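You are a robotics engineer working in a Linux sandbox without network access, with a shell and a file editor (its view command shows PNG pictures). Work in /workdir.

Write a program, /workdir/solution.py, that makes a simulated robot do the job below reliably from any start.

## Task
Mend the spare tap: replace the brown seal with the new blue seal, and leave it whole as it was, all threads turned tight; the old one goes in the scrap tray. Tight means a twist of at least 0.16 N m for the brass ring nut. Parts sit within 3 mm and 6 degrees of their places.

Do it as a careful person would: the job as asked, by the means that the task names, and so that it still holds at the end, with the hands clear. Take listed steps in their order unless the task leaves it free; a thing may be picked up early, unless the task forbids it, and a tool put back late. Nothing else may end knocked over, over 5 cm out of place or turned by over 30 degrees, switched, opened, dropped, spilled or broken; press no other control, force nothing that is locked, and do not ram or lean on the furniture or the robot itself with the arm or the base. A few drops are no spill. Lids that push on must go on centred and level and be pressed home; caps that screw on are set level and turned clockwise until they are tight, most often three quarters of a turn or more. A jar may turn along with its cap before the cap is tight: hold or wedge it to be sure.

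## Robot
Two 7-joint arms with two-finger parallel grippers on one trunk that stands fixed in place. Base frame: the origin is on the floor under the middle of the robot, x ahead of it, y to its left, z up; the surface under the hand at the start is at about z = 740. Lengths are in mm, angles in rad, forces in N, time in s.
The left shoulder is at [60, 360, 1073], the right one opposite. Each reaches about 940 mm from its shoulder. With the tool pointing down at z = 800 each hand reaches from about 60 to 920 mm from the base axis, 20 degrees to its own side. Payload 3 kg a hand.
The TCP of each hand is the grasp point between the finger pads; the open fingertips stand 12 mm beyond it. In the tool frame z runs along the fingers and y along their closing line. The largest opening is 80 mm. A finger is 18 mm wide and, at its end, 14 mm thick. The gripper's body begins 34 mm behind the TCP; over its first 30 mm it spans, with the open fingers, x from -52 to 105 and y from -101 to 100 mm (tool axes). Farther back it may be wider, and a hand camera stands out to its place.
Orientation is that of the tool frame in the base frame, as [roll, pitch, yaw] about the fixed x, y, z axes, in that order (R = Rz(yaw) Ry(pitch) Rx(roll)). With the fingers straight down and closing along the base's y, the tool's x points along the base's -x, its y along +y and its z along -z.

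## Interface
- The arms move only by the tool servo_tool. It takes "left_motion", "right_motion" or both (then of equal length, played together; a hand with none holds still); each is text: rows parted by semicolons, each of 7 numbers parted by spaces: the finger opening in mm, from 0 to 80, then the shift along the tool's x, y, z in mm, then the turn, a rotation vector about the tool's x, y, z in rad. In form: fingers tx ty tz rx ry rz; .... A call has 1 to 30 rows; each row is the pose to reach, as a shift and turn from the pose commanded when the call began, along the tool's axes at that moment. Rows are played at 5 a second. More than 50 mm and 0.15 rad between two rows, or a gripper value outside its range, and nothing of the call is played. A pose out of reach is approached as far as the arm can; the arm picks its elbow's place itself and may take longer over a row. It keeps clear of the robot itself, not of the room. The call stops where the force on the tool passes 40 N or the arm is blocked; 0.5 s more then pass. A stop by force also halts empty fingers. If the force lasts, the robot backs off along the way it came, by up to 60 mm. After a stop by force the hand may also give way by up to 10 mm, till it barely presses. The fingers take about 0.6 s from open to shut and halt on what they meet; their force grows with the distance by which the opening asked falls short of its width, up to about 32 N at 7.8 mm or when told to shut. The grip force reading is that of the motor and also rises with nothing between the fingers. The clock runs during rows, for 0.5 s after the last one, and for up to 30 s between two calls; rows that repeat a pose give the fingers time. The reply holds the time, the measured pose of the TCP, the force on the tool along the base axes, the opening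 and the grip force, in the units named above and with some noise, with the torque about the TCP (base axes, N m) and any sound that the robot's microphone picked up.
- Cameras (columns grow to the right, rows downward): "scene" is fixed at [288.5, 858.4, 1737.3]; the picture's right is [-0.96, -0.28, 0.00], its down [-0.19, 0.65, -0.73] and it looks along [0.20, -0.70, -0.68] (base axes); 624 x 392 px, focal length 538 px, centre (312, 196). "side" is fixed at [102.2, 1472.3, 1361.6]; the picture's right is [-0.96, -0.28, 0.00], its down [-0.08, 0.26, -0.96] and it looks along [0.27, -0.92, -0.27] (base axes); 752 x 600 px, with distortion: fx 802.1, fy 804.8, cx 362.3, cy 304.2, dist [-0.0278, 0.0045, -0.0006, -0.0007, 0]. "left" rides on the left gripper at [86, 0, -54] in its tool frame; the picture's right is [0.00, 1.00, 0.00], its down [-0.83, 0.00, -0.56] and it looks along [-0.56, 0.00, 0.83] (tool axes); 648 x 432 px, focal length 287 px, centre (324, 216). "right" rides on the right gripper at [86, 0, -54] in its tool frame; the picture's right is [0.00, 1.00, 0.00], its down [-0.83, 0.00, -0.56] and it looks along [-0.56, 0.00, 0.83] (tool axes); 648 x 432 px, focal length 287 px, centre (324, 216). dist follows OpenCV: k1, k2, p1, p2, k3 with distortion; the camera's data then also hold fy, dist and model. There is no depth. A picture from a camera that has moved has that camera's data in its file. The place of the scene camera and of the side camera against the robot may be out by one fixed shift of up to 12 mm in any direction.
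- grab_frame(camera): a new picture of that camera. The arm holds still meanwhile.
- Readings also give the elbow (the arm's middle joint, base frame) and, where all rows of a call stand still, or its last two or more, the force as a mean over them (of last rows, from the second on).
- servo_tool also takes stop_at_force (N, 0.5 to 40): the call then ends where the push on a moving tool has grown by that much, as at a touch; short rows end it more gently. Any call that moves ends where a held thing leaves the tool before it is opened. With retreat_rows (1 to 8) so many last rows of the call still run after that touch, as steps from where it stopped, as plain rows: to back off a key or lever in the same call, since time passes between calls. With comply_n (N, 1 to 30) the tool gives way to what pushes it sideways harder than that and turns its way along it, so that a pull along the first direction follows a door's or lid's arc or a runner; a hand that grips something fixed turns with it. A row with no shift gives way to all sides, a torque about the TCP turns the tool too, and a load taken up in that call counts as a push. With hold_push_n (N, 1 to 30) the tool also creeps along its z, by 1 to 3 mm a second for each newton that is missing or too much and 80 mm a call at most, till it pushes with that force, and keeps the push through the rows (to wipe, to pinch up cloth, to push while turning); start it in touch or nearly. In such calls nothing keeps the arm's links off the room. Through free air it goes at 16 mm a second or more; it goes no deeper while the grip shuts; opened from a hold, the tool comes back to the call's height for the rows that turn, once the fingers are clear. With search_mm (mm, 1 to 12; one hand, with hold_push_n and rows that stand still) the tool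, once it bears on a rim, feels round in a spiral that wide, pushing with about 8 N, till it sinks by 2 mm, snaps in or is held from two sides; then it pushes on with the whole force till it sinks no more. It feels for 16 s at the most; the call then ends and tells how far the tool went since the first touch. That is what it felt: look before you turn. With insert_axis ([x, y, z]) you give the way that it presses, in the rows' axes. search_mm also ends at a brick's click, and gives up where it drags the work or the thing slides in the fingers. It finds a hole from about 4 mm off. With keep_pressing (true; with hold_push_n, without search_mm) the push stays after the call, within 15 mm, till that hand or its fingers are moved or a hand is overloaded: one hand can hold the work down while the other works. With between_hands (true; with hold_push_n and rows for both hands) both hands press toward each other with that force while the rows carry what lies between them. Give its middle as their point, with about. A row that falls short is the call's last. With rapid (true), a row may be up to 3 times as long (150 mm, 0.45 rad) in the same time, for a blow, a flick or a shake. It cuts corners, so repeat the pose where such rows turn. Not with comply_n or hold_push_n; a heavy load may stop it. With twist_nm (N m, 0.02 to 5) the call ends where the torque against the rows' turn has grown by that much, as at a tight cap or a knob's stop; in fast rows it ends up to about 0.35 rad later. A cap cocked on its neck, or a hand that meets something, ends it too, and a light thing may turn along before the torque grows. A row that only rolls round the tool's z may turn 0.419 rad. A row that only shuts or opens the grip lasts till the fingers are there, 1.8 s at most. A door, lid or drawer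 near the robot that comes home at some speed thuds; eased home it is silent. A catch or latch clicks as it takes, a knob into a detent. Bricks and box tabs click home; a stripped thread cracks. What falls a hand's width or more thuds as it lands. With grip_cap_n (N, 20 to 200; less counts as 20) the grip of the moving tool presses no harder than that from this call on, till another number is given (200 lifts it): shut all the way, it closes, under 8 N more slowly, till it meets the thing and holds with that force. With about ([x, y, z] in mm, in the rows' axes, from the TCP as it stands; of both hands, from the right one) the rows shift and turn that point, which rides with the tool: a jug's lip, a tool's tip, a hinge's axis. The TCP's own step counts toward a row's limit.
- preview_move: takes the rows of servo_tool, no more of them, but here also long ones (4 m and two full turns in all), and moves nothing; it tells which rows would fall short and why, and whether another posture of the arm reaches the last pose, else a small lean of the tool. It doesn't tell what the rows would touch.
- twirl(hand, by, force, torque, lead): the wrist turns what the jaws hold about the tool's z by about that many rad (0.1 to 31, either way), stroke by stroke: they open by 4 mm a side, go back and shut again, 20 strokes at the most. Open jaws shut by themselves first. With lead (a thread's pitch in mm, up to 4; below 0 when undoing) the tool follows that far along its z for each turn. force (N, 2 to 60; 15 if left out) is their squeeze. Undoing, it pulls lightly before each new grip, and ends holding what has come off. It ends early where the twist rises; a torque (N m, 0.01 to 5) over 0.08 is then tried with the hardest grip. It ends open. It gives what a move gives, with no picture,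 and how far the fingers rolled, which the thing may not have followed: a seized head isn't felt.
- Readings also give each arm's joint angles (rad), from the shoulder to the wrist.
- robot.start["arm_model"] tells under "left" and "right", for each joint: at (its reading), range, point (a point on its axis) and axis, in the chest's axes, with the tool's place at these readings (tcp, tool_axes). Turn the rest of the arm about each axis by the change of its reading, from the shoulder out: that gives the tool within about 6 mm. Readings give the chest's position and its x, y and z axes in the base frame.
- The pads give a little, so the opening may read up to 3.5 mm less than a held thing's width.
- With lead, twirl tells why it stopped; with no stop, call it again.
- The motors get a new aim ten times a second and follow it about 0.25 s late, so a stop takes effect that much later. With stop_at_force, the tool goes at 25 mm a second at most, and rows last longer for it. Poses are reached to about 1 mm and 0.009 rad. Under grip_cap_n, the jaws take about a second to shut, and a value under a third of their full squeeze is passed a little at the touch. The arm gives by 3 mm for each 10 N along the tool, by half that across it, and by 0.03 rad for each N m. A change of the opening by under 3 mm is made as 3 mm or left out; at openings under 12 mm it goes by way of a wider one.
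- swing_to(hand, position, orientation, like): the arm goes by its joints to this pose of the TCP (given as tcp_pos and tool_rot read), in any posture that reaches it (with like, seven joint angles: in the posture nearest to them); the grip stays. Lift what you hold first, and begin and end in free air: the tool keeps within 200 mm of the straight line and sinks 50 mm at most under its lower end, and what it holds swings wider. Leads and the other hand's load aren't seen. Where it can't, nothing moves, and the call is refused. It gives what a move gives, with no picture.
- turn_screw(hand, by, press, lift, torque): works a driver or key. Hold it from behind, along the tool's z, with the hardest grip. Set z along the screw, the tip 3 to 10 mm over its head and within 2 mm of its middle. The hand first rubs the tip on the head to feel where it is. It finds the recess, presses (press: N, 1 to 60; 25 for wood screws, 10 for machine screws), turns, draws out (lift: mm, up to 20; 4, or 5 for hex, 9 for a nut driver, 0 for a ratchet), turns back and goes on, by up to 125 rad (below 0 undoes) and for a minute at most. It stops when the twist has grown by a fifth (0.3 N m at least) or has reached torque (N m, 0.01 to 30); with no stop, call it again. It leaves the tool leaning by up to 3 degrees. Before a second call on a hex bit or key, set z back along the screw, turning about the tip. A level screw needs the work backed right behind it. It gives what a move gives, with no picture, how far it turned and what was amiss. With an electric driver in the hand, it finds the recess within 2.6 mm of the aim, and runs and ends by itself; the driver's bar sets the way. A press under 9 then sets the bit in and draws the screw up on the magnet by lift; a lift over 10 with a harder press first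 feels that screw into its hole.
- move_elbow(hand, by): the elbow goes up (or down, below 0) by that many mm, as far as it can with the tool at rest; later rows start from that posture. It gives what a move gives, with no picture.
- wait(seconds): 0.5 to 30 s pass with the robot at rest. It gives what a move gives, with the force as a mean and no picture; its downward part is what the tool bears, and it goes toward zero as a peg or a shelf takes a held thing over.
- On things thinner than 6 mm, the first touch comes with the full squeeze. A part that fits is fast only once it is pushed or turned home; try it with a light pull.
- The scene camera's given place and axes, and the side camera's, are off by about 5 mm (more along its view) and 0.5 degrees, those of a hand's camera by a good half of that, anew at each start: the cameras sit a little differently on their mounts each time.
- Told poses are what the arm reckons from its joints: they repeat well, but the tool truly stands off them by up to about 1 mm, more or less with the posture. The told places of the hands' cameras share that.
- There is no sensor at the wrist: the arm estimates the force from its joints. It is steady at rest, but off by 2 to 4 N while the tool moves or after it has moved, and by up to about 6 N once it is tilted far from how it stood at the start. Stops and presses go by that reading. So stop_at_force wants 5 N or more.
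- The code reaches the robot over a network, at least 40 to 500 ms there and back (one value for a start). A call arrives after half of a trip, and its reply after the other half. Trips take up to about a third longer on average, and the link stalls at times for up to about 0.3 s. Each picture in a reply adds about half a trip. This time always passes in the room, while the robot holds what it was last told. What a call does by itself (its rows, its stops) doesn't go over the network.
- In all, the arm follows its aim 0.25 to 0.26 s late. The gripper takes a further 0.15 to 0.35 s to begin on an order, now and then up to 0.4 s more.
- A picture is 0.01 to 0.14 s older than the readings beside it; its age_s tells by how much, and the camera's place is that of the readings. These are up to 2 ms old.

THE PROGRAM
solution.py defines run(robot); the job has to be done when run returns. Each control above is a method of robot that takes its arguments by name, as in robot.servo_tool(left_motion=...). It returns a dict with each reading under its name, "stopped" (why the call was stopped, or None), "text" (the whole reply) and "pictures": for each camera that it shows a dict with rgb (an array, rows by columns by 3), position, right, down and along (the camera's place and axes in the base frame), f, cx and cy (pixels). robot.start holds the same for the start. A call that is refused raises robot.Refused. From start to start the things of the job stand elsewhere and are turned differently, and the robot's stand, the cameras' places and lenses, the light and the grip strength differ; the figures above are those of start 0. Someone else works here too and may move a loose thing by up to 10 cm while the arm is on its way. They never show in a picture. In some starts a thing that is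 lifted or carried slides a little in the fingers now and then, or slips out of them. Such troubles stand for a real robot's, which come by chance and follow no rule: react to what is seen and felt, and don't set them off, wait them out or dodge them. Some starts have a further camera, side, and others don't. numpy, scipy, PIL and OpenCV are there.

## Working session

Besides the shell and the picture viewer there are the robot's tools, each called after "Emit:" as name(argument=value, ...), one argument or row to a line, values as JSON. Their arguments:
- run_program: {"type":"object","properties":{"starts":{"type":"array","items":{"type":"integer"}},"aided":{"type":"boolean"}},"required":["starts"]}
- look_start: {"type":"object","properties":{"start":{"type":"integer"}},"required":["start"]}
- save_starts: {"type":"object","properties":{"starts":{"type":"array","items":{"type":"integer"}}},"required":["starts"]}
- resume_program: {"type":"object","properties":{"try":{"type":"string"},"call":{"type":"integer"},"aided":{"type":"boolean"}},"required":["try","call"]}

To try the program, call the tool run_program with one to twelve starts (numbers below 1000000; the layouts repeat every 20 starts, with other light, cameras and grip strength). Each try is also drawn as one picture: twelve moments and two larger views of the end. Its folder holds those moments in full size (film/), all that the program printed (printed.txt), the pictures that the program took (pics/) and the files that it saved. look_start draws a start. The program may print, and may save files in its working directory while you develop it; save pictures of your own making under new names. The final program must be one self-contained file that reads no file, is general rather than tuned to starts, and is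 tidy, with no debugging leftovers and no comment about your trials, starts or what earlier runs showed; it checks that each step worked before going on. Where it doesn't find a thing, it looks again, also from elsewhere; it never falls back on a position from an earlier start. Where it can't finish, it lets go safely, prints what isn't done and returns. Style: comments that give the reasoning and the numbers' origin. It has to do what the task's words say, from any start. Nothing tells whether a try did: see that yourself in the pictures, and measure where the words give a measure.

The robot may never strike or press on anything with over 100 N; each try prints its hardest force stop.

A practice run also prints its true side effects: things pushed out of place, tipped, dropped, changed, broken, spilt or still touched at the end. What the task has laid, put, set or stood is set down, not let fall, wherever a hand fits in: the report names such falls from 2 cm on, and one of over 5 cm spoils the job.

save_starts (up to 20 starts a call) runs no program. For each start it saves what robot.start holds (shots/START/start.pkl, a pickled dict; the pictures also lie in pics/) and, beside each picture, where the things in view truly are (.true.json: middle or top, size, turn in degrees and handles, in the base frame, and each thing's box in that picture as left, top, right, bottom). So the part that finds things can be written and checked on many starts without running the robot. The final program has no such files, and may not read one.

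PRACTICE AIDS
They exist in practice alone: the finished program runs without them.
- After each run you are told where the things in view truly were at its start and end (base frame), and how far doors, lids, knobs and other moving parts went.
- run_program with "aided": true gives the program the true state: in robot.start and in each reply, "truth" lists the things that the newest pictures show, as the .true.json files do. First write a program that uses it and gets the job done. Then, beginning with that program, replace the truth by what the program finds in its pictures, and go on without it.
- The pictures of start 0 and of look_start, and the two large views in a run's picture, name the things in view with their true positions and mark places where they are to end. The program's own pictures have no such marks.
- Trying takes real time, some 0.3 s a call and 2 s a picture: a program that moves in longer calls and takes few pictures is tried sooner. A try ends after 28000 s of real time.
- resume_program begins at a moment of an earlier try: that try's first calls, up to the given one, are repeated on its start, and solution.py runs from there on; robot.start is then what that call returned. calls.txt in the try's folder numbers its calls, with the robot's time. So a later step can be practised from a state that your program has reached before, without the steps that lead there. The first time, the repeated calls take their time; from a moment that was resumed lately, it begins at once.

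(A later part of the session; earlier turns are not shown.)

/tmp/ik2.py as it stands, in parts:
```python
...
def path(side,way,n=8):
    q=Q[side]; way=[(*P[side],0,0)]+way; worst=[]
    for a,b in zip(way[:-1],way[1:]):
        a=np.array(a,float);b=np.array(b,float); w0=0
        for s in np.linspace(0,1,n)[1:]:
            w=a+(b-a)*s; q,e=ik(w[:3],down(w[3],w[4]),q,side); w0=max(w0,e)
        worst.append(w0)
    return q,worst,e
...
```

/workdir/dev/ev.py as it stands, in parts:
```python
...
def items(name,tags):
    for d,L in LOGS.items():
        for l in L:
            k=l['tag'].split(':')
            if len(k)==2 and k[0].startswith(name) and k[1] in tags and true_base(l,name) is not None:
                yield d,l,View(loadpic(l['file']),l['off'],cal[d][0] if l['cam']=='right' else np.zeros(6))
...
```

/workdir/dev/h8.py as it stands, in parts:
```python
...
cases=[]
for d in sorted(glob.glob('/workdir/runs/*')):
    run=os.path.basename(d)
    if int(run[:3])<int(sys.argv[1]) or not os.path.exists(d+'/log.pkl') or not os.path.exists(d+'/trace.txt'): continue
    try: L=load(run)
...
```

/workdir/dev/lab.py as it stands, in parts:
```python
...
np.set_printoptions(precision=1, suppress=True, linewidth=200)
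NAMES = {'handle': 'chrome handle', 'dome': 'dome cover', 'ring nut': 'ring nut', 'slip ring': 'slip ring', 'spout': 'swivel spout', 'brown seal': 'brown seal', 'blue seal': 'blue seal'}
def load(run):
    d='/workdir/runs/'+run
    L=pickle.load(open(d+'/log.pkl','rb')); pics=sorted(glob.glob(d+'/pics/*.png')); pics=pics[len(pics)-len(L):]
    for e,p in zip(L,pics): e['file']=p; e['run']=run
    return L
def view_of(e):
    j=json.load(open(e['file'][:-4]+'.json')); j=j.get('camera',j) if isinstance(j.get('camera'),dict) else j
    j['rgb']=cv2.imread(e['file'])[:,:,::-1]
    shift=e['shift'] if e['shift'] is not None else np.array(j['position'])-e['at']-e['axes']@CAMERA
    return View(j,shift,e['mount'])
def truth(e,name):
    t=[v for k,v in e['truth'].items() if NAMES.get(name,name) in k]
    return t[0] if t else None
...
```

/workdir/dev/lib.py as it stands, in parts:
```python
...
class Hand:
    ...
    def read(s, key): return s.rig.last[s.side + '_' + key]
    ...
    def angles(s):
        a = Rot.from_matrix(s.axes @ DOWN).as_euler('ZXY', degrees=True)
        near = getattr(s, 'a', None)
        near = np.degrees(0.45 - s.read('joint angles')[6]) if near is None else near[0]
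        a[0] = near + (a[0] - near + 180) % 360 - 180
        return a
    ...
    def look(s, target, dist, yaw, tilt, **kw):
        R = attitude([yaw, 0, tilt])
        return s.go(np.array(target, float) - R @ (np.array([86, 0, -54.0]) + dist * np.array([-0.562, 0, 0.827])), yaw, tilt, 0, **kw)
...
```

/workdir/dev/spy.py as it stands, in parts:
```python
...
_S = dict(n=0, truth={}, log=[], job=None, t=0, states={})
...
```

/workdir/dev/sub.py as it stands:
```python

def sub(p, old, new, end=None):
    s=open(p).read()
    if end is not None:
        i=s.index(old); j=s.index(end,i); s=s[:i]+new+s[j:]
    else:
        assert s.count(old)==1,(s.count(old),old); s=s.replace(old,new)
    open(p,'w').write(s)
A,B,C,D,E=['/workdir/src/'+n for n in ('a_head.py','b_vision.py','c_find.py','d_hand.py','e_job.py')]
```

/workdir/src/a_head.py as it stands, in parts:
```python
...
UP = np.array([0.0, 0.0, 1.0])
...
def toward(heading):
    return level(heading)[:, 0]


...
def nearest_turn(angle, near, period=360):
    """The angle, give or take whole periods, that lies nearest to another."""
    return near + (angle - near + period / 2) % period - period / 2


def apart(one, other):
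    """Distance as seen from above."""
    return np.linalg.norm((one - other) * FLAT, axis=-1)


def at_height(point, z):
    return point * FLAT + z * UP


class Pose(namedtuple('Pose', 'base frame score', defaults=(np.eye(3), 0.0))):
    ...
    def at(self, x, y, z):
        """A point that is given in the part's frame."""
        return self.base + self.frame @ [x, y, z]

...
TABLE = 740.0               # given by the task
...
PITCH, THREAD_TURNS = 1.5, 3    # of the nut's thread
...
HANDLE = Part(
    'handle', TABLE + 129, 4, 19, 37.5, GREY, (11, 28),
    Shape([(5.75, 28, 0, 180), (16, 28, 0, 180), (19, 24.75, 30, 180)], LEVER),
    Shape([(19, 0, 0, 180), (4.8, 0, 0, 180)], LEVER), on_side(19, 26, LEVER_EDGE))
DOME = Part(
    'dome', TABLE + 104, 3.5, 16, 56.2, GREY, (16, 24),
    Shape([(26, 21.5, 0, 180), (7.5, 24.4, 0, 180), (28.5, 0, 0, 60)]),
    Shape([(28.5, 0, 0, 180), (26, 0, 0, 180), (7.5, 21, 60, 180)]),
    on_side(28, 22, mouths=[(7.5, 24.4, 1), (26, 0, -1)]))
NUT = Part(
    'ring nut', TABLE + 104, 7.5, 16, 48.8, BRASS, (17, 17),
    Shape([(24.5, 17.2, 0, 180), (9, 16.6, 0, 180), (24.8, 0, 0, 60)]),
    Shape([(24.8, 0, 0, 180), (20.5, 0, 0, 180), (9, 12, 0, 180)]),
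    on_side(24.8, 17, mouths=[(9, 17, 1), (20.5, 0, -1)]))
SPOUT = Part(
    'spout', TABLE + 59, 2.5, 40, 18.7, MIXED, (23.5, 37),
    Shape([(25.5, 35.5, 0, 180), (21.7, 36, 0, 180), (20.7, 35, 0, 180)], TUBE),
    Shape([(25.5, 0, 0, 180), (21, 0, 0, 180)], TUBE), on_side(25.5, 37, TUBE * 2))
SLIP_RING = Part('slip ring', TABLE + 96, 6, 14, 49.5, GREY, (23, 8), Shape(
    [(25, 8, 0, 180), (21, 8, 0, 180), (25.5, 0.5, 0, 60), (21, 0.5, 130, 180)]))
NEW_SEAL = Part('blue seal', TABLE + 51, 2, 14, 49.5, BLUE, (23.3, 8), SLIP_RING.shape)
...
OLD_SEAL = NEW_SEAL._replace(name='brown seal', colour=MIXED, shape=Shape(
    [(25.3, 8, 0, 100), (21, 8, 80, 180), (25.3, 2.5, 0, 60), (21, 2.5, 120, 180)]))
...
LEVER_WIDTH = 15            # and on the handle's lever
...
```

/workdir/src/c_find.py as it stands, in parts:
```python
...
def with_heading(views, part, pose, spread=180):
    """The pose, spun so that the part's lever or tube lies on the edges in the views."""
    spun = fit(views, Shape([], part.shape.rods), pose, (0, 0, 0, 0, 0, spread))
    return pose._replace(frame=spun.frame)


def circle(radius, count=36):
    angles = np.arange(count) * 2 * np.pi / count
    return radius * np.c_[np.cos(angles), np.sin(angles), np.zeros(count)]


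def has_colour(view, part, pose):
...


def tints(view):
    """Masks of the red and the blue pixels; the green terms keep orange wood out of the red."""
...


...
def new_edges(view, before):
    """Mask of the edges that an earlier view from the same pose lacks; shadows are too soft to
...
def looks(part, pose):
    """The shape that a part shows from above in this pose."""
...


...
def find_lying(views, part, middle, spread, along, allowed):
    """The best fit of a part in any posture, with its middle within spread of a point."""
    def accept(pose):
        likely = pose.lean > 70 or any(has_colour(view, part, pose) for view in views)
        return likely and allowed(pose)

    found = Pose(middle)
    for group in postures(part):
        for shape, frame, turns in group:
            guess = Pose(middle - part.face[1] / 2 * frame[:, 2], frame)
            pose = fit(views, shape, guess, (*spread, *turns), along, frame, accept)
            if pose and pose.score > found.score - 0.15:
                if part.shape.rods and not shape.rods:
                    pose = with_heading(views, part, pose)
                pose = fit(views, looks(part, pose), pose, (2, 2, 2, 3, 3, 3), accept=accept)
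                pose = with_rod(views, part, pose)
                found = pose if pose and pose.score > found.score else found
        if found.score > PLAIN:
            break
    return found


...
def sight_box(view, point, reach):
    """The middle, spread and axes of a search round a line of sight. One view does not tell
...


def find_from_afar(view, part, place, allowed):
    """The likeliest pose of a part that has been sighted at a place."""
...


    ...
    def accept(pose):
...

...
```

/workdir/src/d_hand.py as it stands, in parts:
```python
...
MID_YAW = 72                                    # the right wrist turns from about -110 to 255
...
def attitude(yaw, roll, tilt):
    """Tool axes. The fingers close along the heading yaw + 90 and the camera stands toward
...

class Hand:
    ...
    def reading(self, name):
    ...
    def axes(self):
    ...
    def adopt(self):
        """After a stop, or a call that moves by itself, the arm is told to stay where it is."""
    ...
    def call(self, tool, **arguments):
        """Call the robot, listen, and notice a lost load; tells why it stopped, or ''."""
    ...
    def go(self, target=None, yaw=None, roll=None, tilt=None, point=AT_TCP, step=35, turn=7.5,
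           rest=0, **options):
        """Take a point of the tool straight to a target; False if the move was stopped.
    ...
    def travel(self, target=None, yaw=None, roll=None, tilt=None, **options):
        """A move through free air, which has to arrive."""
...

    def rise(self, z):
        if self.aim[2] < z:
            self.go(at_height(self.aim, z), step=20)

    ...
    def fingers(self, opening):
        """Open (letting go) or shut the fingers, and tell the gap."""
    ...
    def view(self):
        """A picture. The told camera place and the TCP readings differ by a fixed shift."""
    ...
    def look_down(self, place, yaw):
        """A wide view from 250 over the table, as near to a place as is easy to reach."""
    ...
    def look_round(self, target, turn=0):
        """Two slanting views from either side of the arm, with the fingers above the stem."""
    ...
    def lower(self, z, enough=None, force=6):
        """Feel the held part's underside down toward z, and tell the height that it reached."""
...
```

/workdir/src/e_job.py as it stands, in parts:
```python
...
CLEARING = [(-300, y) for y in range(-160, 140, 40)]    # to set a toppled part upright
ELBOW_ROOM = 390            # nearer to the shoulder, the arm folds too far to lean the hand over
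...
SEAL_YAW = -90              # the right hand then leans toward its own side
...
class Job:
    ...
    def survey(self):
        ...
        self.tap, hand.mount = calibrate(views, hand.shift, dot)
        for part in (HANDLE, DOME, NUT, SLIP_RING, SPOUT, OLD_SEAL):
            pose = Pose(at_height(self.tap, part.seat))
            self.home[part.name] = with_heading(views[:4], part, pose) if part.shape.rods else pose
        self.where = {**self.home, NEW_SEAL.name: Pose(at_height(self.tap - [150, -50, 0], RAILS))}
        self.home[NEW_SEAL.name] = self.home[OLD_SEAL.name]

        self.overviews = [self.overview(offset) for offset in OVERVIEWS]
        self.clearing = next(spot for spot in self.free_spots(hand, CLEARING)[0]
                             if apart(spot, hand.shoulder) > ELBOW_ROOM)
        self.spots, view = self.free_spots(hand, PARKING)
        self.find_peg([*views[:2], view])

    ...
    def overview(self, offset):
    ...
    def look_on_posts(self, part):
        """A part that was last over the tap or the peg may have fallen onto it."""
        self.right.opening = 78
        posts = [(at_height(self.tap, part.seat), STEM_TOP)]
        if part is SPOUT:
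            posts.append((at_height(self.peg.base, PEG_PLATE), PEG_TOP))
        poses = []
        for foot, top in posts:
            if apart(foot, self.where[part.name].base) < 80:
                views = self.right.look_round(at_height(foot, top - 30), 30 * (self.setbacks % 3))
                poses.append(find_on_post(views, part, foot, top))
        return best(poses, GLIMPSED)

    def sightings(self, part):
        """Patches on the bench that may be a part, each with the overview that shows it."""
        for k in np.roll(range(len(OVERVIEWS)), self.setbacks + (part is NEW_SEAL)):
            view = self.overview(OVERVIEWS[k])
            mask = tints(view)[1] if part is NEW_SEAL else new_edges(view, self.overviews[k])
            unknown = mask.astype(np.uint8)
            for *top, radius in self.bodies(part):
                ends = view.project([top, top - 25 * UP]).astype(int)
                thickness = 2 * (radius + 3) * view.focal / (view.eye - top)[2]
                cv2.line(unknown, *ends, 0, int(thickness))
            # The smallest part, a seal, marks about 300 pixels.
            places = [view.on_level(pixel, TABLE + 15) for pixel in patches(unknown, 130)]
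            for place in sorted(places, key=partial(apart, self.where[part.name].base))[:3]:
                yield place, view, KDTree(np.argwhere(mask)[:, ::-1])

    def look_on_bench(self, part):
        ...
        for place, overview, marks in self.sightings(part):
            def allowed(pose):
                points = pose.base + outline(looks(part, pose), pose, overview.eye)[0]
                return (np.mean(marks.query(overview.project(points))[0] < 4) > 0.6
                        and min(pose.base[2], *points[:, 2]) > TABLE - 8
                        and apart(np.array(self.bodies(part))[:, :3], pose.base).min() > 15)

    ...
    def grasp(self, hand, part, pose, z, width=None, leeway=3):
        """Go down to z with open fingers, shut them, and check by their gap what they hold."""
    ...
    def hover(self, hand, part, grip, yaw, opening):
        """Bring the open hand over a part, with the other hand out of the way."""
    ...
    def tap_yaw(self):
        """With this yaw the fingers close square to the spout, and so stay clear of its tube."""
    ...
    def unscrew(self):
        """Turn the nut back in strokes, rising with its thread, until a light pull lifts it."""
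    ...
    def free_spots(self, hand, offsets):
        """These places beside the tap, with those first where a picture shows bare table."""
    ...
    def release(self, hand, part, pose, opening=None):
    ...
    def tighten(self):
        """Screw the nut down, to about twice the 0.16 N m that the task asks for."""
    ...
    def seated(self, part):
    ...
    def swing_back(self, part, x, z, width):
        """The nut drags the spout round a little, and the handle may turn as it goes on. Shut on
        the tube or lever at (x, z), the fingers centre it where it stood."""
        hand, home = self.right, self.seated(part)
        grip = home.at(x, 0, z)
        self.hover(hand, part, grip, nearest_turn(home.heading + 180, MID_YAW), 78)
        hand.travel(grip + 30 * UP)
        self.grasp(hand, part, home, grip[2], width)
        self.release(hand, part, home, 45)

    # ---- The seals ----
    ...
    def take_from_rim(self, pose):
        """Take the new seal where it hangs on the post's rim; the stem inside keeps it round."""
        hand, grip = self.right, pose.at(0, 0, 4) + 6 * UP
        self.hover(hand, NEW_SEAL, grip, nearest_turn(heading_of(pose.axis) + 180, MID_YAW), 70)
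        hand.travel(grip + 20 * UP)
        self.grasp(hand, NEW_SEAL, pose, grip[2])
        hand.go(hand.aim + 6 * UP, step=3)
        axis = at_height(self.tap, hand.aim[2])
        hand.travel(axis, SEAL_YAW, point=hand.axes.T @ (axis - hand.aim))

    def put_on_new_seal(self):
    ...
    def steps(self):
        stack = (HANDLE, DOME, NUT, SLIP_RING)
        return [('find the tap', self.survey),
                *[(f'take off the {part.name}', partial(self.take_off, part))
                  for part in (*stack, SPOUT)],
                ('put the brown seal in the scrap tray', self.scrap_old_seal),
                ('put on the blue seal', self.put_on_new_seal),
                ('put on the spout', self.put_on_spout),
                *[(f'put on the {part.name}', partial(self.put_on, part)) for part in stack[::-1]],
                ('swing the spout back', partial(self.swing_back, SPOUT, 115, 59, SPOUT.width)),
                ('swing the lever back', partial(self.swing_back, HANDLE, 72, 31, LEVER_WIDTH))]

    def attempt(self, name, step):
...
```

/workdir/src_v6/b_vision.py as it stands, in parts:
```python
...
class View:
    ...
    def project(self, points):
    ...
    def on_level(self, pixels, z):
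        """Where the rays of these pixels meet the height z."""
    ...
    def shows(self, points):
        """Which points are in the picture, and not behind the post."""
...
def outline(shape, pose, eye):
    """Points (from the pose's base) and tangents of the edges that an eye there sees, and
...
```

View /tmp/m.png

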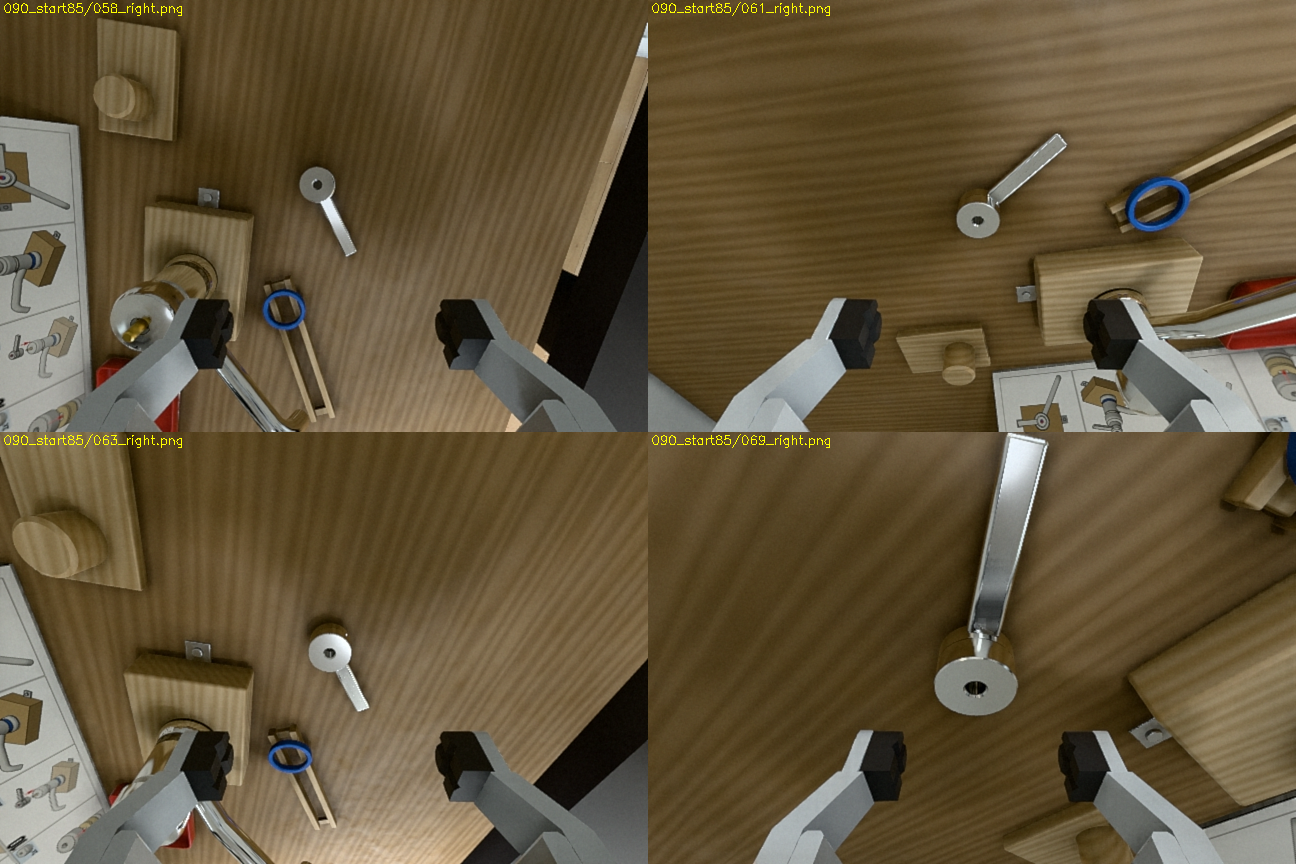

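```bash
cd /workdir; cat > dev/h11.py <<'E'
exec(open('/workdir/dev/lab.py').read())
L={e['n']:e for e in load('090_start85')}
t=truth(L[49],'handle'); print(t)
v0=view_of(L[47]); views=[view_of(L[49]),view_of(L[51])]
hub=np.array(t['centre'])-37.2*toward(t['yaw'])
_fit=fit
def fit(*a,**k):
    p=_fit(*a,**k); print('   fit',len(a[1].circles),len(a[1].rods),p and (p.base-hub,'lean %.0f head %.0f score %.2f'%(p.lean,p.heading,p.score))); return p
box=sight_box(v0,hub,10)
print(find_lying(views,HANDLE,*box,lambda p:True))
E
python dev/h11.py
```

```text
{'name': 'chrome handle', 'centre': [540.0, -191.0, 753.0], 'size': [113.0, 38.0, 36.0], 'yaw': 124.0, 'tilt': 175, 'foot_top_z': [730.0, 776.0]}
   fit 3 0 (array([  1.4,   0.4, -10.2]), 'lean 3 head -0 score 0.57')
   fit 0 2 (array([  1.4,   0.4, -10.2]), 'lean 3 head 134 score 0.50')
   fit 3 2 (array([  1.5,   0.6, -10.4]), 'lean 3 head 134 score 0.56')
   fit 0 1 (array([  1.5,   0.5, -10.4]), 'lean 3 head 134 score 0.57')
   fit 2 0 (array([ 1.2, -1. , 14.3]), 'lean 177 head 0 score 0.89')
   fit 0 2 (array([ 1.2, -1. , 14.3]), 'lean 177 head 121 score 0.83')
   fit 2 2 (array([ 1.2, -1. , 14.4]), 'lean 175 head 122 score 0.88')
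   fit 0 1 (array([ 1.4, -0.9, 14.5]), 'lean 175 head 122 score 0.73')
Pose(base=array([ 562. , -222.8,  767.4]), frame=array([[-0.5,  0.8, -0. ],
       [ 0.8,  0.5,  0.1],
       [ 0.1,  0. , -1. ]]), score=np.float64(0.8834449435626617))
```

```bash
cd /workdir; cat >> dev/h11.py <<'E'
fit=_fit
p=find_lying(views,HANDLE,*box,lambda p:True)
ov=[e for e in L.values() if 'overview' in e['tag'] and e['n']<=45]; print([e['n'] for e in ov])
now=view_of(ov[-1])
before=min((view_of(e) for e in ov[:2]),key=lambda v:np.linalg.norm(v.eye-now.eye))
mask=new_edges(now,before); marks=KDTree(np.argwhere(mask)[:,::-1])
pts=p.base+outline(looks(HANDLE,p),p,now.eye)[0]
print(np.mean(marks.query(now.project(pts))[0]<4),pts[:,2].min())
im=now.rgb[:,:,::-1].astype(np.uint8).copy(); im2=im.copy(); im2[mask]=(0,0,255)
for q in now.project(pts): cv2.circle(im2,tuple(np.round(q).astype(int).tolist()),0,(0,255,0),-1)
cv2.imwrite('/tmp/m.png',np.hstack([before.rgb[:,:,::-1].astype(np.uint8),im2]))
E
python dev/h11.py | tail -2
```

```text
[18, 21, 45]
1.0 741.0562625085842
```

View /tmp/m.png

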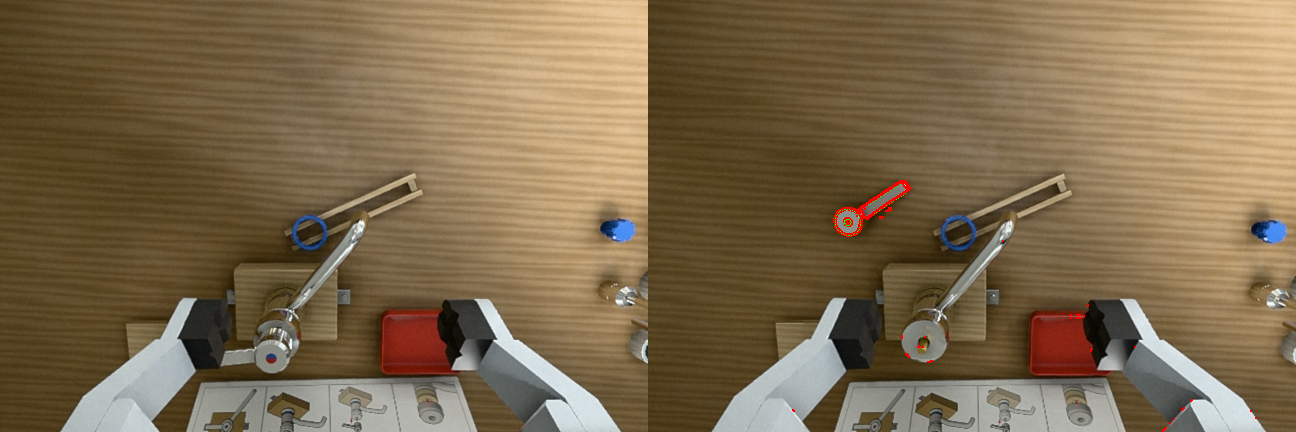

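```bash
cd /workdir; python - <<'E'
exec(open('dev/sub.py').read())
sub(C,"""    def accept(pose):
        likely = pose.lean > 70 or any(has_colour(view, part, pose) for view in views)
        return likely and allowed(pose)
""","""    def accept(shape, pose):
        likely = pose.lean > 70 or any(has_colour(view, part, pose) for view in views)
        return likely and allowed(shape, pose)
""")
sub(C,"""            pose = fit(views, shape, guess, (*spread, *turns), along, frame, accept)
""","""            pose = fit(views, shape, guess, (*spread, *turns), along, frame, partial(accept, shape))
""")
sub(C,"""                pose = fit(views, looks(part, pose), pose, (2, 2, 2, 3, 3, 3), accept=accept)
""","""                whole = looks(part, pose)
                pose = fit(views, whole, pose, (2, 2, 2, 3, 3, 3), accept=partial(accept, whole))
""")
sub(E,"""            def allowed(pose):
                points = pose.base + outline(looks(part, pose), pose, overview.eye)[0]
""","""            def allowed(shape, pose):
                points = pose.base + outline(shape, pose, overview.eye)[0]
""")
E
ls dev; sed -n 105,150p src/c_find.py
```

```text
an.py
b_vision_old.py
base.py
cal.pkl
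cam.py
data.py
e1.py
e10.py
e11.py
e12.py
e13.py
e14.py
e15.py
e16.py
e2.py
e20.py
e21.py
e22.py
e23.py
e24.py
e25.py
e26.py
e27.py
e28.py
e29.py
e3.py
e4.py
e5.py
e6.py
e7.py
e8.py
e9.py
ev.py
f1.py
f2.py
f3.py
g1.py
h1.py
h10.py
h11.py
h2.py
h3.py
h4.py
h5.py
h6.py
h7.py
h8.py
h9.py
hist.py
kin.py
lab.py
lib.py
ls.py
mk.py
mont.py
p1.py
pic.py
shapes.py
slips.py
spy.py
sub.py
tr.sh
tru.py
v0.py
x1.py
x10.py
x11.py
x12.py
x2.py
x3.py
x4.py
x5.py
x6.py
x7.py
x8.py
x9.py
    else:
        yield [all_round(shape, roll, 0, (5, 5, 0))[0] for shape, roll in ends]
    if part.beside:
        # On its side, a lever or tube dips by about 6 degrees to touch the table.
        sides = [(90, 6), (-90, 6)] if part.shape.rods else [(90, 0)]
        yield [each for side in sides for each in all_round(part.beside, *side, (3, 15, 3))]
    # Propped on something, it may lean by any angle.
    yield [each for shape, roll in ends for lean in (25, 55)
           for each in all_round(shape, roll + lean, 0, (15, 15, 0))]


def looks(part, pose):
    """The shape that a part shows from above in this pose."""
    if part.beside and pose.lean > 70:
        return part.beside if pose.lean < 110 else part.below
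    return part.shape


def with_rod(views, part, pose):
    """Any ring would pass for a part's round end, so its lever or tube has to show too."""
    if not (pose and part.shape.rods):
        return pose
    rod = fit(views, Shape([], looks(part, pose).rods[-1:]), pose, (1, 1, 1, 0, 0, 0))
    return pose._replace(score=min(pose.score, rod.score + 0.2))


def find_lying(views, part, middle, spread, along, allowed):
    """The best fit of a part in any posture, with its middle within spread of a point."""
    def accept(shape, pose):
        likely = pose.lean > 70 or any(has_colour(view, part, pose) for view in views)
        return likely and allowed(shape, pose)

    found = Pose(middle)
    for group in postures(part):
        for shape, frame, turns in group:
            guess = Pose(middle - part.face[1] / 2 * frame[:, 2], frame)
            pose = fit(views, shape, guess, (*spread, *turns), along, frame, partial(accept, shape))
            if pose and pose.score > found.score - 0.15:
                if part.shape.rods and not shape.rods:
                    pose = with_heading(views, part, pose)
                whole = looks(part, pose)
                pose = fit(views, whole, pose, (2, 2, 2, 3, 3, 3), accept=partial(accept, whole))
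                pose = with_rod(views, part, pose)
                found = pose if pose and pose.score > found.score else found
        if found.score > PLAIN:
            break
```

```bash
cd /workdir; grep -l "find_lying" dev/h*.py; cat dev/h7.py | head -60
```

```text
dev/h11.py
dev/h7.py
exec(open('/workdir/dev/lab.py').read())
P={p.name:p for p in (HANDLE,DOME,NUT,SLIP_RING,SPOUT,OLD_SEAL,NEW_SEAL)}
cases=[c for c in pickle.load(open('/tmp/bench.pkl','rb')) if c[4] in sys.argv[1].split(',')]
if len(sys.argv)>2: cases=[c for c in cases if str(c[1]['n']) in sys.argv[2].split(',')]
ims=[]
def rep(p,part,t,views):
    if not p: return 'None'
    c=p.at(*{'handle': [37.2, 0, 18.3], 'spout': [78, 0, 41.5]}.get(part.name, [0, 0, part.face[1] / 2]))
    r=' rods %.2f'%fit(views,Shape([],looks(part,p).rods[-1:]),p,(1,1,1,0,0,0)).score if part.shape.rods else ''
    return 'err %s lean %.0f head %.0f s %.2f'%(c-t['centre'],p.lean,p.heading,p.score)+r
for run,a,b,c,name,t in cases:
    part=P[name]; t0=time.time(); v=view_of(a); views=[view_of(b),view_of(c)]
    def allowed(pose):
        points=pose.base+outline(looks(part,pose),pose,v.eye)[0]
        return min(pose.base[2],*points[:,2])>TABLE-8
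    place=at_height(np.array(t['centre'],float),TABLE+15)+[6,-5,0]
    rough=find_from_afar(v,part,place,allowed); fine=None
    if rough: fine=find_lying(views,part,*sight_box(v,rough.at(0,0,part.face[1]/2),10),allowed)
    print(run,a['n'],name,t['tilt'],t['yaw'],'|',rep(rough,part,t,[v]),'|',rep(fine,part,t,views),'%.0fs'%(time.time()-t0),flush=True)
    for w,p in ((v,rough),(views[0],fine),(views[1],fine)):
        ims.append(draw(w,looks(part,p),p,280,1,'%s %d'%(run,a['n'])) if p else crop(w,place,280,1,'none'))
sheet(ims,6,'/tmp/m_%s.png'%sys.argv[1][:3])
```

```bash
cd /workdir; cat > dev/h12.py <<'E'
# regression of the bench search on logged views: h12.py FIRSTRUN names
exec(open('/workdir/dev/lab.py').read())
import os
from multiprocessing import Pool
P={p.name:p for p in (HANDLE,DOME,NUT,SLIP_RING,SPOUT,OLD_SEAL,NEW_SEAL)}
cases=[]; seen=set()
for d in sorted(glob.glob('/workdir/runs/*')):
    run=os.path.basename(d)
    if int(run[:3])<int(sys.argv[1]) or not os.path.exists(d+'/log.pkl') or not os.path.exists(d+'/trace.txt'): continue
    try: L=load(run)
    except Exception: continue
    tr=open(d+'/trace.txt').read().split('\n')
    first=[e for e in L if e['tag'].startswith('survey') and 'overview' in e['tag']]
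    if len(first)<2: continue
    for k,e in enumerate(L[:-2]):
        if 'sightings' in e['tag']: ov=e
        if e['tag'].endswith('look_on_bench/look_down/view') and 'look_round' in L[k+1]['tag']:
            step=[l for l in tr if l.startswith('##') and int(l.split()[1])<e['n']]
            name=([n for n in NAMES if n in step[-1]] or ['blue seal'])[0]
            if not any(x in name for x in sys.argv[2].split(',')): continue
            t=truth(e,name) or truth(L[k+1],name)
            if not t or not view_of(L[k+1]).shows(np.array(t['centre'],float)): continue
            key=(run,name,tuple(np.round(np.array(t['centre'])/5)))
            if key in seen or (t['tilt']<2 and 'blue' in name): continue
            seen.add(key); cases.append((run,first,ov,e,L[k+1],L[k+2],name,t))
def one(c):
    run,first,ov,a,b,c,name,t=c
    part=P[name]; t0=time.time(); v=view_of(a); views=[view_of(b),view_of(c)]; now=view_of(ov)
    before=min((view_of(e) for e in first),key=lambda w:np.linalg.norm(w.eye-now.eye))
    mask=tints(now)[1] if part is NEW_SEAL else new_edges(now,before); marks=KDTree(np.argwhere(mask)[:,::-1])
    def allowed(shape,pose):
        points=pose.base+outline(shape,pose,now.eye)[0]
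        return np.mean(marks.query(now.project(points))[0]<4)>0.6 and min(pose.base[2],*points[:,2])>TABLE-8
    place=now.on_level(now.project(np.array(t['centre'],float)),TABLE+15)+[4,-3,0]
    rough=find_from_afar(v,part,place,allowed); fine=None
    if rough: fine=find_lying(views,part,*sight_box(v,rough.at(0,0,part.face[1]/2),10),allowed)
    def err(p): return p.at(*{'handle': [37.2, 0, 18.3], 'spout': [78, 0, 41.5]}.get(part.name, [0, 0, part.face[1] / 2]))-t['centre']
    rep=lambda p: p and 'err %s lean %.0f s %.2f'%(err(p),p.lean,p.score)
    tilt=t['tilt'] if part.below else min(t['tilt'],180-t['tilt'])
    bad=not fine or np.linalg.norm(err(fine))>6 or abs(fine.lean-tilt)>10
    return '%s %s %d %s z%d tilt %d | %s | %s %.0fs'%('BAD' if bad else '   ',run,a['n'],name,t['centre'][2],t['tilt'],rep(rough),rep(fine),time.time()-t0)
cv2.setNumThreads(1)
print(len(cases),'cases',flush=True)
with Pool(2) as pool:
    for r in pool.imap(one,cases): print(r,flush=True)
E
OMP_NUM_THREADS=1 timeout 560 python dev/h12.py 79 handle
```

```text
26 cases
    080_start44 276 handle z758 tilt 0 | err [ 0.9 -2.1  9.7] lean 2 s 0.80 | err [ 1.  -0.8  0.4] lean 0 s 0.73 1s
    080_start55 368 handle z753 tilt 175 | err [-0.8 -1.   0.4] lean 180 s 0.80 | err [-0.1  0.5 -1.5] lean 176 s 0.73 1s
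    080_start55 392 handle z753 tilt 175 | err [-0.   0.9  1.4] lean 179 s 0.77 | err [ 1.1  0.7 -0.2] lean 174 s 0.69 1s
    080_start55 416 handle z755 tilt 90 | err [ 0.9 -0.4 11.9] lean 88 s 0.61 | err [-0.6  0.4 -1.1] lean 89 s 0.57 28s
    080_start55 439 handle z758 tilt 0 | err [-1.5  0.8 -2.8] lean 180 s 0.65 | err [-0.8  1.1 -1.2] lean 3 s 0.50 32s
    080_start55 471 handle z758 tilt 0 | err [-0.1  0.6  1.8] lean 2 s 0.65 | err [ 0.4  0.6 -1. ] lean 3 s 0.52 33s
    080_start55 506 handle z758 tilt 0 | err [ 2.  -0.7 -1. ] lean 179 s 0.66 | err [-0.1  1.1 -0.7] lean 1 s 0.58 1s
    087_start62 287 handle z758 tilt 0 | err [-0.3 -0.7  1.7] lean 2 s 0.70 | err [-0.2  0.  -0.8] lean 2 s 0.72 1s
    087_start67 47 handle z753 tilt 175 | err [ 0.3 -0.2  2.9] lean 180 s 0.72 | err [ 0.9  2.3 -2. ] lean 177 s 0.74 1s
    087_start67 70 handle z753 tilt 175 | err [-1.2  1.2  2.5] lean 179 s 0.85 | err [-0.6  1.7  0.4] lean 173 s 0.73 1s
    087_start67 93 handle z755 tilt 90 | err [-0.7  1.5  2.6] lean 88 s 0.67 | err [-1.4  1.7 -1.3] lean 89 s 0.61 30s
    087_start67 115 handle z758 tilt 0 | err [-1.3  0.  -0.7] lean 179 s 0.69 | err [ 0.2  0.5 -1.4] lean 2 s 0.64 1s
    087_start67 140 handle z758 tilt 0 | err [ 0.5 -1.2  9.8] lean 1 s 0.74 | err [-0.4  0.8  0.3] lean 1 s 0.68 1s
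    088_start71 51 handle z758 tilt 0 | err [ -1.2   3.3 -10.7] lean 179 s 0.76 | err [ 0.5 -0.3  0.4] lean 1 s 0.74 1s
    088_start71 75 handle z758 tilt 0 | err [ 0.1 -0.7  3.3] lean 1 s 0.89 | err [ 0.2  0.3 -0.3] lean 2 s 0.85 1s
    088_start75 302 handle z758 tilt 0 | err [-0.4  0.4  3.6] lean 2 s 0.74 | err [-1.1  0.3  0.9] lean 2 s 0.68 1s
    088_start75 323 handle z758 tilt 0 | err [ 0.2 -0.5  0.3] lean 1 s 0.65 | err [-1.1  0.2  0.1] lean 2 s 0.77 1s
    090_start83 333 handle z758 tilt 0 | err [ 1.3 -0.8  1.4] lean 1 s 0.72 | err [ 0.5 -0.3  0.3] lean 2 s 0.74 1s
BAD 090_start83 382 handle z776 tilt 147 | err [  6.1   1.8 -25.4] lean 89 s 0.33 | err [  4.5  -0.  -26.3] lean 93 s 0.31 60s
    090_start85 47 handle z753 tilt 175 | err [ 0.9 -1.5  1.2] lean 179 s 0.89 | err [ 1.6  1.  -0.6] lean 175 s 0.88 1s
    090_start85 598 handle z753 tilt 175 | err [ 0.6 -0.1  0.4] lean 178 s 0.91 | err [ 0.8 -0.1  2.2] lean 173 s 0.86 1s
    090_start85 621 handle z753 tilt 175 | err [ 0.6  0.7 -2.8] lean 178 s 0.92 | err [ 0.5 -0.6  1.4] lean 173 s 0.80 1s
    090_start85 644 handle z755 tilt 90 | err [ 4.6  4.3 -2.8] lean 91 s 0.67 | err [ 1.1  0.5 -1. ] lean 91 s 0.66 33s
    090_start85 666 handle z758 tilt 0 | err [ 1.  -0.6  5.7] lean 1 s 0.76 | err [0.9 0.4 0.1] lean 1 s 0.75 1s
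    090_start85 687 handle z758 tilt 0 | err [ 0.3 -0.1  3.7] lean 3 s 0.80 | err [ 1.5  0.3 -0.5] lean 2 s 0.70 1s
    090_start86 439 handle z758 tilt 0 | err [-0.1 -2.3  5. ] lean 2 s 0.84 | err [ 0.5 -0.1 -0.5] lean 1 s 0.69 1s
```

```bash
cd /workdir; python - <<'E'
exec(open('dev/sub.py').read())
sub(E,"""        self.clearing = next(spot for spot in self.free_spots(hand, CLEARING)[0]
                             if apart(spot, hand.shoulder) > ELBOW_ROOM)
""","""        self.clearing = max(self.free_spots(hand, CLEARING)[0],
                            key=lambda spot: min(apart(spot, hand.shoulder), ELBOW_ROOM))
""")
sub(D,"""    def rise(self, z):""",'''    def orbit(self, axis, yaw):
        """Turn to a yaw about an upright axis that runs through this point."""
        centre = at_height(axis, self.aim[2])
        self.travel(centre, yaw, point=attitude(*self.angles).T @ (centre - self.aim))

    def rise(self, z):''')
sub(E,"""        axis = at_height(self.tap, hand.aim[2])
        hand.travel(axis, SEAL_YAW, point=hand.axes.T @ (axis - hand.aim))
""","""        hand.orbit(self.tap, SEAL_YAW)
""")
sub(E,"""        the tube or lever at (x, z), the fingers centre it where it stood.\"\"\"
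        hand, home = self.right, self.seated(part)
        grip = home.at(x, 0, z)
        self.hover(hand, part, grip, nearest_turn(home.heading + 180, MID_YAW), 78)
        hand.travel(grip + 30 * UP)
        self.grasp(hand, part, home, grip[2], width)
        self.release(hand, part, home, 45)
""","""        the tube or lever at (x, z), the fingers centre it where it stood, more finely than a look.

        If they miss it, it has swung far; it is then found by sight and led back.
        \"\"\"
        hand, home = self.right, self.seated(part)
        poses = [home]
        if self.setbacks:
            poses.insert(0, with_heading(hand.look_round(home.at(0, 0, z)), part, home))
        for pose in poses:
            grip = pose.at(x, 0, z)
            self.hover(hand, part, grip, nearest_turn(pose.heading + 180, MID_YAW), 78)
            hand.travel(grip + 30 * UP)
            self.grasp(hand, part, pose, grip[2], width)
            hand.orbit(self.tap, hand.angles[0] + nearest_turn(home.heading - pose.heading, 0))
            self.release(hand, part, home, 45)
""")
sub(E,"""                ('swing the lever back', partial(self.swing_back, HANDLE, 72, 31, LEVER_WIDTH))]""",
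"""                ('swing the lever back', partial(self.swing_back, HANDLE, 72, 31, LEVER_WIDTH)),
                ('take the hand away', partial(self.clear_away, self.right))]""")
E
cat dev/x12.py | head -30; grep "^##" runs/088_start79/trace.txt | tail -4
```

```text
def experiment(job, robot):
    hand = job.right
    for n, s in job.steps()[-5:]: job.attempt(n, s)
    for part in (HANDLE, DOME): job.take_off(part)
    pose = job.seated(NUT)
    job.hover(hand, NUT, pose.at(0, 0, 16), 145, 69); hand.travel(pose.at(0, 0, 36)); job.grasp(hand, NUT, pose, NUT.seat + 16)
    def show(tag):
        r = robot.wait(seconds=1.0); hand.view(); t = [v for k, v in _S['truth'].items() if 'ring nut' in k][0]
        print(tag, 'Tz', r['right_torque'][2], 'hand yaw %.1f' % hand.measured_angles()[0], 'nut yaw', t['yaw'], t['centre'][2])
    show('rest')
    for k in range(5):
        hand.go(yaw=hand.angles[0] - 0.5); show('tighter')
    for k in range(14):
        hand.go(yaw=hand.angles[0] + 0.5); show('back')
## 283 put on the handle
## 298 swing the spout back
## 304 swing the lever back
## 310 let go
```

```bash
cd /workdir; cat > dev/x13.py <<'E'

def experiment(job, robot):
    hand = job.right
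    steps = job.steps(); names = [s[0] for s in steps]
    for n, s in steps[names.index('put on the ring nut'):names.index('swing the spout back')]: job.attempt(n, s)
    def show(tag):
        hand.view(); print(tag, [(k, v['yaw']) for k, v in _S['truth'].items() if 'swivel' in k or 'chrome handle' in k])
    for turns in ((20, 33), (-45, -50)):
        for (part, x, z, w), turn in zip(((SPOUT, 115, 59, SPOUT.width), (HANDLE, 72, 31, LEVER_WIDTH)), turns):
            home = job.seated(part); grip = home.at(x, 0, z)
            job.hover(hand, part, grip, nearest_turn(home.heading + 180, MID_YAW), 78); hand.travel(grip + 30 * UP)
            job.grasp(hand, part, home, grip[2], w); hand.orbit(job.tap, hand.angles[0] + turn); job.release(hand, part, home, 45)
        show('swung')
        for n, s in steps[names.index('swing the spout back'):]: print(n, job.attempt(n, s))
        hand.look_down(job.tap, 30); show('after')
E
python dev/mk.py 088_start79 "put on the ring nut" dev/x13.py
```

```text
call 243 put on the ring nut
```

Emit:
resume_program(
  try="088_start79",
  call=243,
  aided=true,
)

```text
start 79: the program ran to its end; ended at 829 s after 185 calls; force stops 0; side effects: none; picture: runs/091_start79/film.png
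truly, at the start (base frame, mm): foot gasket middle [685.0, -100.0, 777.0], turned -90.0 degrees; foot flange middle [685.0, -100.0, 785.0], turned -90.0 degrees; blue seal middle [564.0, -33.0, 756.0], turned -109.0 degrees; swivel spout middle [621.0, -55.0, 839.0], turned 145.0 degrees; slip ring middle [685.0, -99.0, 840.0], turned -90.0 degrees; dome cover middle [685.0, -100.0, 856.0], turned -90.0 degrees; chrome handle middle [685.0, -137.0, 887.0], turned -90.0 degrees; brown seal middle [685.0, -100.0, 795.0], turned -90.0 degrees; scrap top [755.0, 110.0, 744.0], turned -90.0 degrees; swan neck spout middle [675.0, 380.0, 810.0], turned -90.0 degrees; clear housing middle [665.0, 480.0, 804.0], turned -90.0 degrees; clear housing middle [565.0, 480.0, 804.0], turned -90.0 degrees; clear housing middle [765.0, 480.0, 804.0], turned -90.0 degrees; blue knob middle [575.0, 390.0, 753.0], turned -90.0 degrees
truly, at the end (base frame, mm): foot gasket middle [686.0, -100.0, 777.0], turned -90.0 degrees; foot flange middle [686.0, -100.0, 785.0], turned -90.0 degrees; blue seal middle [684.0, -100.0, 795.0], turned 1.0 degrees; swivel spout middle [620.0, -55.0, 839.0], turned 146.0 degrees; slip ring middle [685.0, -100.0, 839.0], turned -154.0 degrees; dome cover middle [685.0, -100.0, 856.0], turned -91.0 degrees; chrome handle middle [685.0, -137.0, 887.0], turned -89.0 degrees; brown seal middle [755.0, 111.0, 748.0], turned -97.0 degrees; scrap top [755.0, 110.0, 744.0], turned -90.0 degrees; leaflet middle [930.0, -106.0, 873.0], turned -91.0 degrees; ring rest middle [589.0, 34.0, 746.0], turned -109.0 degrees; clear housing middle [565.0, 480.0, 804.0], turned -90.0 degrees; scrap tray middle [755.0, 110.0, 751.0], turned -90.0 degrees; clear housing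 middle [665.0, 480.0, 804.0], turned -90.0 degrees; blue knob middle [575.0, 390.0, 753.0], turned -90.0 degrees; swan neck spout middle [675.0, 380.0, 810.0], turned -90.0 degrees
swung [('swivel spout', 166.0), ('chrome handle', -57.0)]
Trying to swing the spout back: the fingers met something on their way to the spout.
swing the spout back True
Trying to swing the lever back: the fingers met something on their way to the handle.
swing the lever back True
take the hand away True
after [('swivel spout', 146.0), ('chrome handle', -89.0)]
swung [('swivel spout', 101.0), ('chrome handle', -139.0)]
Trying to swing the spout back: the fingers closed to 0, which is not the spout.
swing the spout back True
Trying to swing the lever back: the fingers closed to 0, which is not the handle.
swing the lever back True
take the hand away True
after [('swivel spout', 146.0), ('chrome handle', -89.0)]
t=828 calls=428
```

```bash
cd /workdir; cat > dev/x14.py <<'E'

def experiment(job, robot):
    hand = job.right
    pose = job.seated(NUT)
    def grip():
        job.hover(hand, NUT, pose.at(0, 0, 16), 145, 69); hand.travel(pose.at(0, 0, 36)); job.grasp(hand, NUT, pose, NUT.seat + 16)
    def nut():
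        hand.view(); t = [v for k, v in _S['truth'].items() if 'ring nut' in k][0]; return t['yaw'], t['centre'][2]
    def back(tag):
        grip(); out = []
        for k in range(12):
            r = robot.wait(seconds=0.5); out.append('%.2f' % r['right_torque'][2]); hand.go(yaw=hand.angles[0] + 0.6)
            if k in (0, 11): out.append(str(nut()))
        print(tag, ' '.join(out))
    back('original')
    job.unscrew(); hand.lower(NUT.seat); 
    job.tighten(); print('tightened', nut(), hand.reply['stopped'], hand.reply['fingers rolled']); job.release(hand, NUT, pose)
    back('after 0.3'); job.release(hand, NUT, pose)
    for T in (0.16, 0.2, 0.3, 0.4, 0.5, 0.7, 1.0):
        hand.travel(at_height(job.tap, NUT.seat + NUT.hold), job.tap_yaw(), 0, 0)
        wrist = hand.reading('joint angles')[-1]
        s = hand.call('twirl', hand=hand.side, by=3, force=20, torque=T, lead=PITCH)
        text = [x for x in hand.reply['text'].split('\n') if x.startswith('heard')]
        hand.angles[0] -= np.degrees(hand.reading('joint angles')[-1] - wrist); hand.adopt(); hand.opening = hand.gap
        print(T, s, hand.reply['fingers rolled'], text, nut())
        hand.fingers(69)
        if text: break
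E
python dev/mk.py 088_start79 "take off the ring nut" dev/x14.py
```

```text
call 56 take off the ring nut
```

Emit:
resume_program(
  try="088_start79",
  call=56,
  aided=true,
)

```text
start 79: the program ran to its end; ended at 457 s after 138 calls; force stops 0; side effects: none; picture: runs/092_start79/film.png
truly, at the start (base frame, mm): foot gasket middle [685.0, -100.0, 777.0], turned -90.0 degrees; foot flange middle [685.0, -100.0, 785.0], turned -90.0 degrees; blue seal middle [564.0, -33.0, 756.0], turned -109.0 degrees; swivel spout middle [621.0, -55.0, 839.0], turned 145.0 degrees; slip ring middle [685.0, -99.0, 840.0], turned -90.0 degrees; dome cover middle [685.0, -100.0, 856.0], turned -90.0 degrees; chrome handle middle [685.0, -137.0, 887.0], turned -90.0 degrees; brown seal middle [685.0, -100.0, 795.0], turned -90.0 degrees; scrap top [755.0, 110.0, 744.0], turned -90.0 degrees; swan neck spout middle [675.0, 380.0, 810.0], turned -90.0 degrees; clear housing middle [665.0, 480.0, 804.0], turned -90.0 degrees; clear housing middle [565.0, 480.0, 804.0], turned -90.0 degrees; clear housing middle [765.0, 480.0, 804.0], turned -90.0 degrees; blue knob middle [575.0, 390.0, 753.0], turned -90.0 degrees
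truly, at the end (base frame, mm): foot gasket middle [685.0, -100.0, 777.0], turned -90.0 degrees; foot flange middle [685.0, -100.0, 785.0], turned -90.0 degrees; blue seal middle [564.0, -33.0, 756.0], turned -109.0 degrees; swivel spout middle [620.0, -56.0, 839.0], turned 146.0 degrees; slip ring middle [685.0, -100.0, 839.0], turned -82.0 degrees; valve cartridge middle [685.0, -100.0, 853.0], turned -91.0 degrees; brass ring nut middle [685.0, -100.0, 852.0], turned 25.0 degrees; dome cover middle [536.0, -344.0, 752.0], turned -146.0 degrees; chrome handle middle [535.0, -456.0, 758.0], turned -91.0 degrees; brown seal middle [685.0, -100.0, 795.0], turned -90.0 degrees; scrap top [755.0, 110.0, 744.0], turned -90.0 degrees; ring rest middle [587.0, 33.0, 746.0], turned -109.0 degrees; leaflet middle [930.0, -106.0, 873.0], turned -91.0 degrees; scrap tray middle [755.0, 110.0, 751.0], turned -90.0 degrees; clear housing middle [565.0, 480.0, 804.0], turned -90.0 degrees; clear housing middle [665.0, 480.0, 804.0], turned -90.0 degrees
original 0.13 (-90.0, 852.0) -0.14 -0.13 -0.15 -0.14 -0.15 -0.08 -0.07 -0.16 -0.22 -0.19 -0.19 (-83.0, 852.0)
tightened (27.0, 852.0) the twist at the wrist rose to the torque asked for 18.78
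after 0.3 0.16 (27.0, 852.0) -0.09 -0.18 -0.24 -0.16 -0.12 -0.10 -0.14 -0.10 -0.17 -0.16 -0.08 (34.0, 852.0)
0.16 the twist at the wrist rose to the torque asked for 0.0 [] (40.0, 852.0)
0.2 the twist at the wrist rose to the torque asked for 0.035 [] (36.0, 852.0)
0.3 the twist at the wrist rose to the torque asked for 0.035 [] (28.0, 852.0)
0.4 the twist at the wrist rose to the torque asked for 0.367 [] (25.0, 852.0)
0.5  3.002 [] (25.0, 852.0)
0.7  3.002 [] (25.0, 852.0)
1.0  3.002 [] (25.0, 852.0)
t=457 calls=194
```

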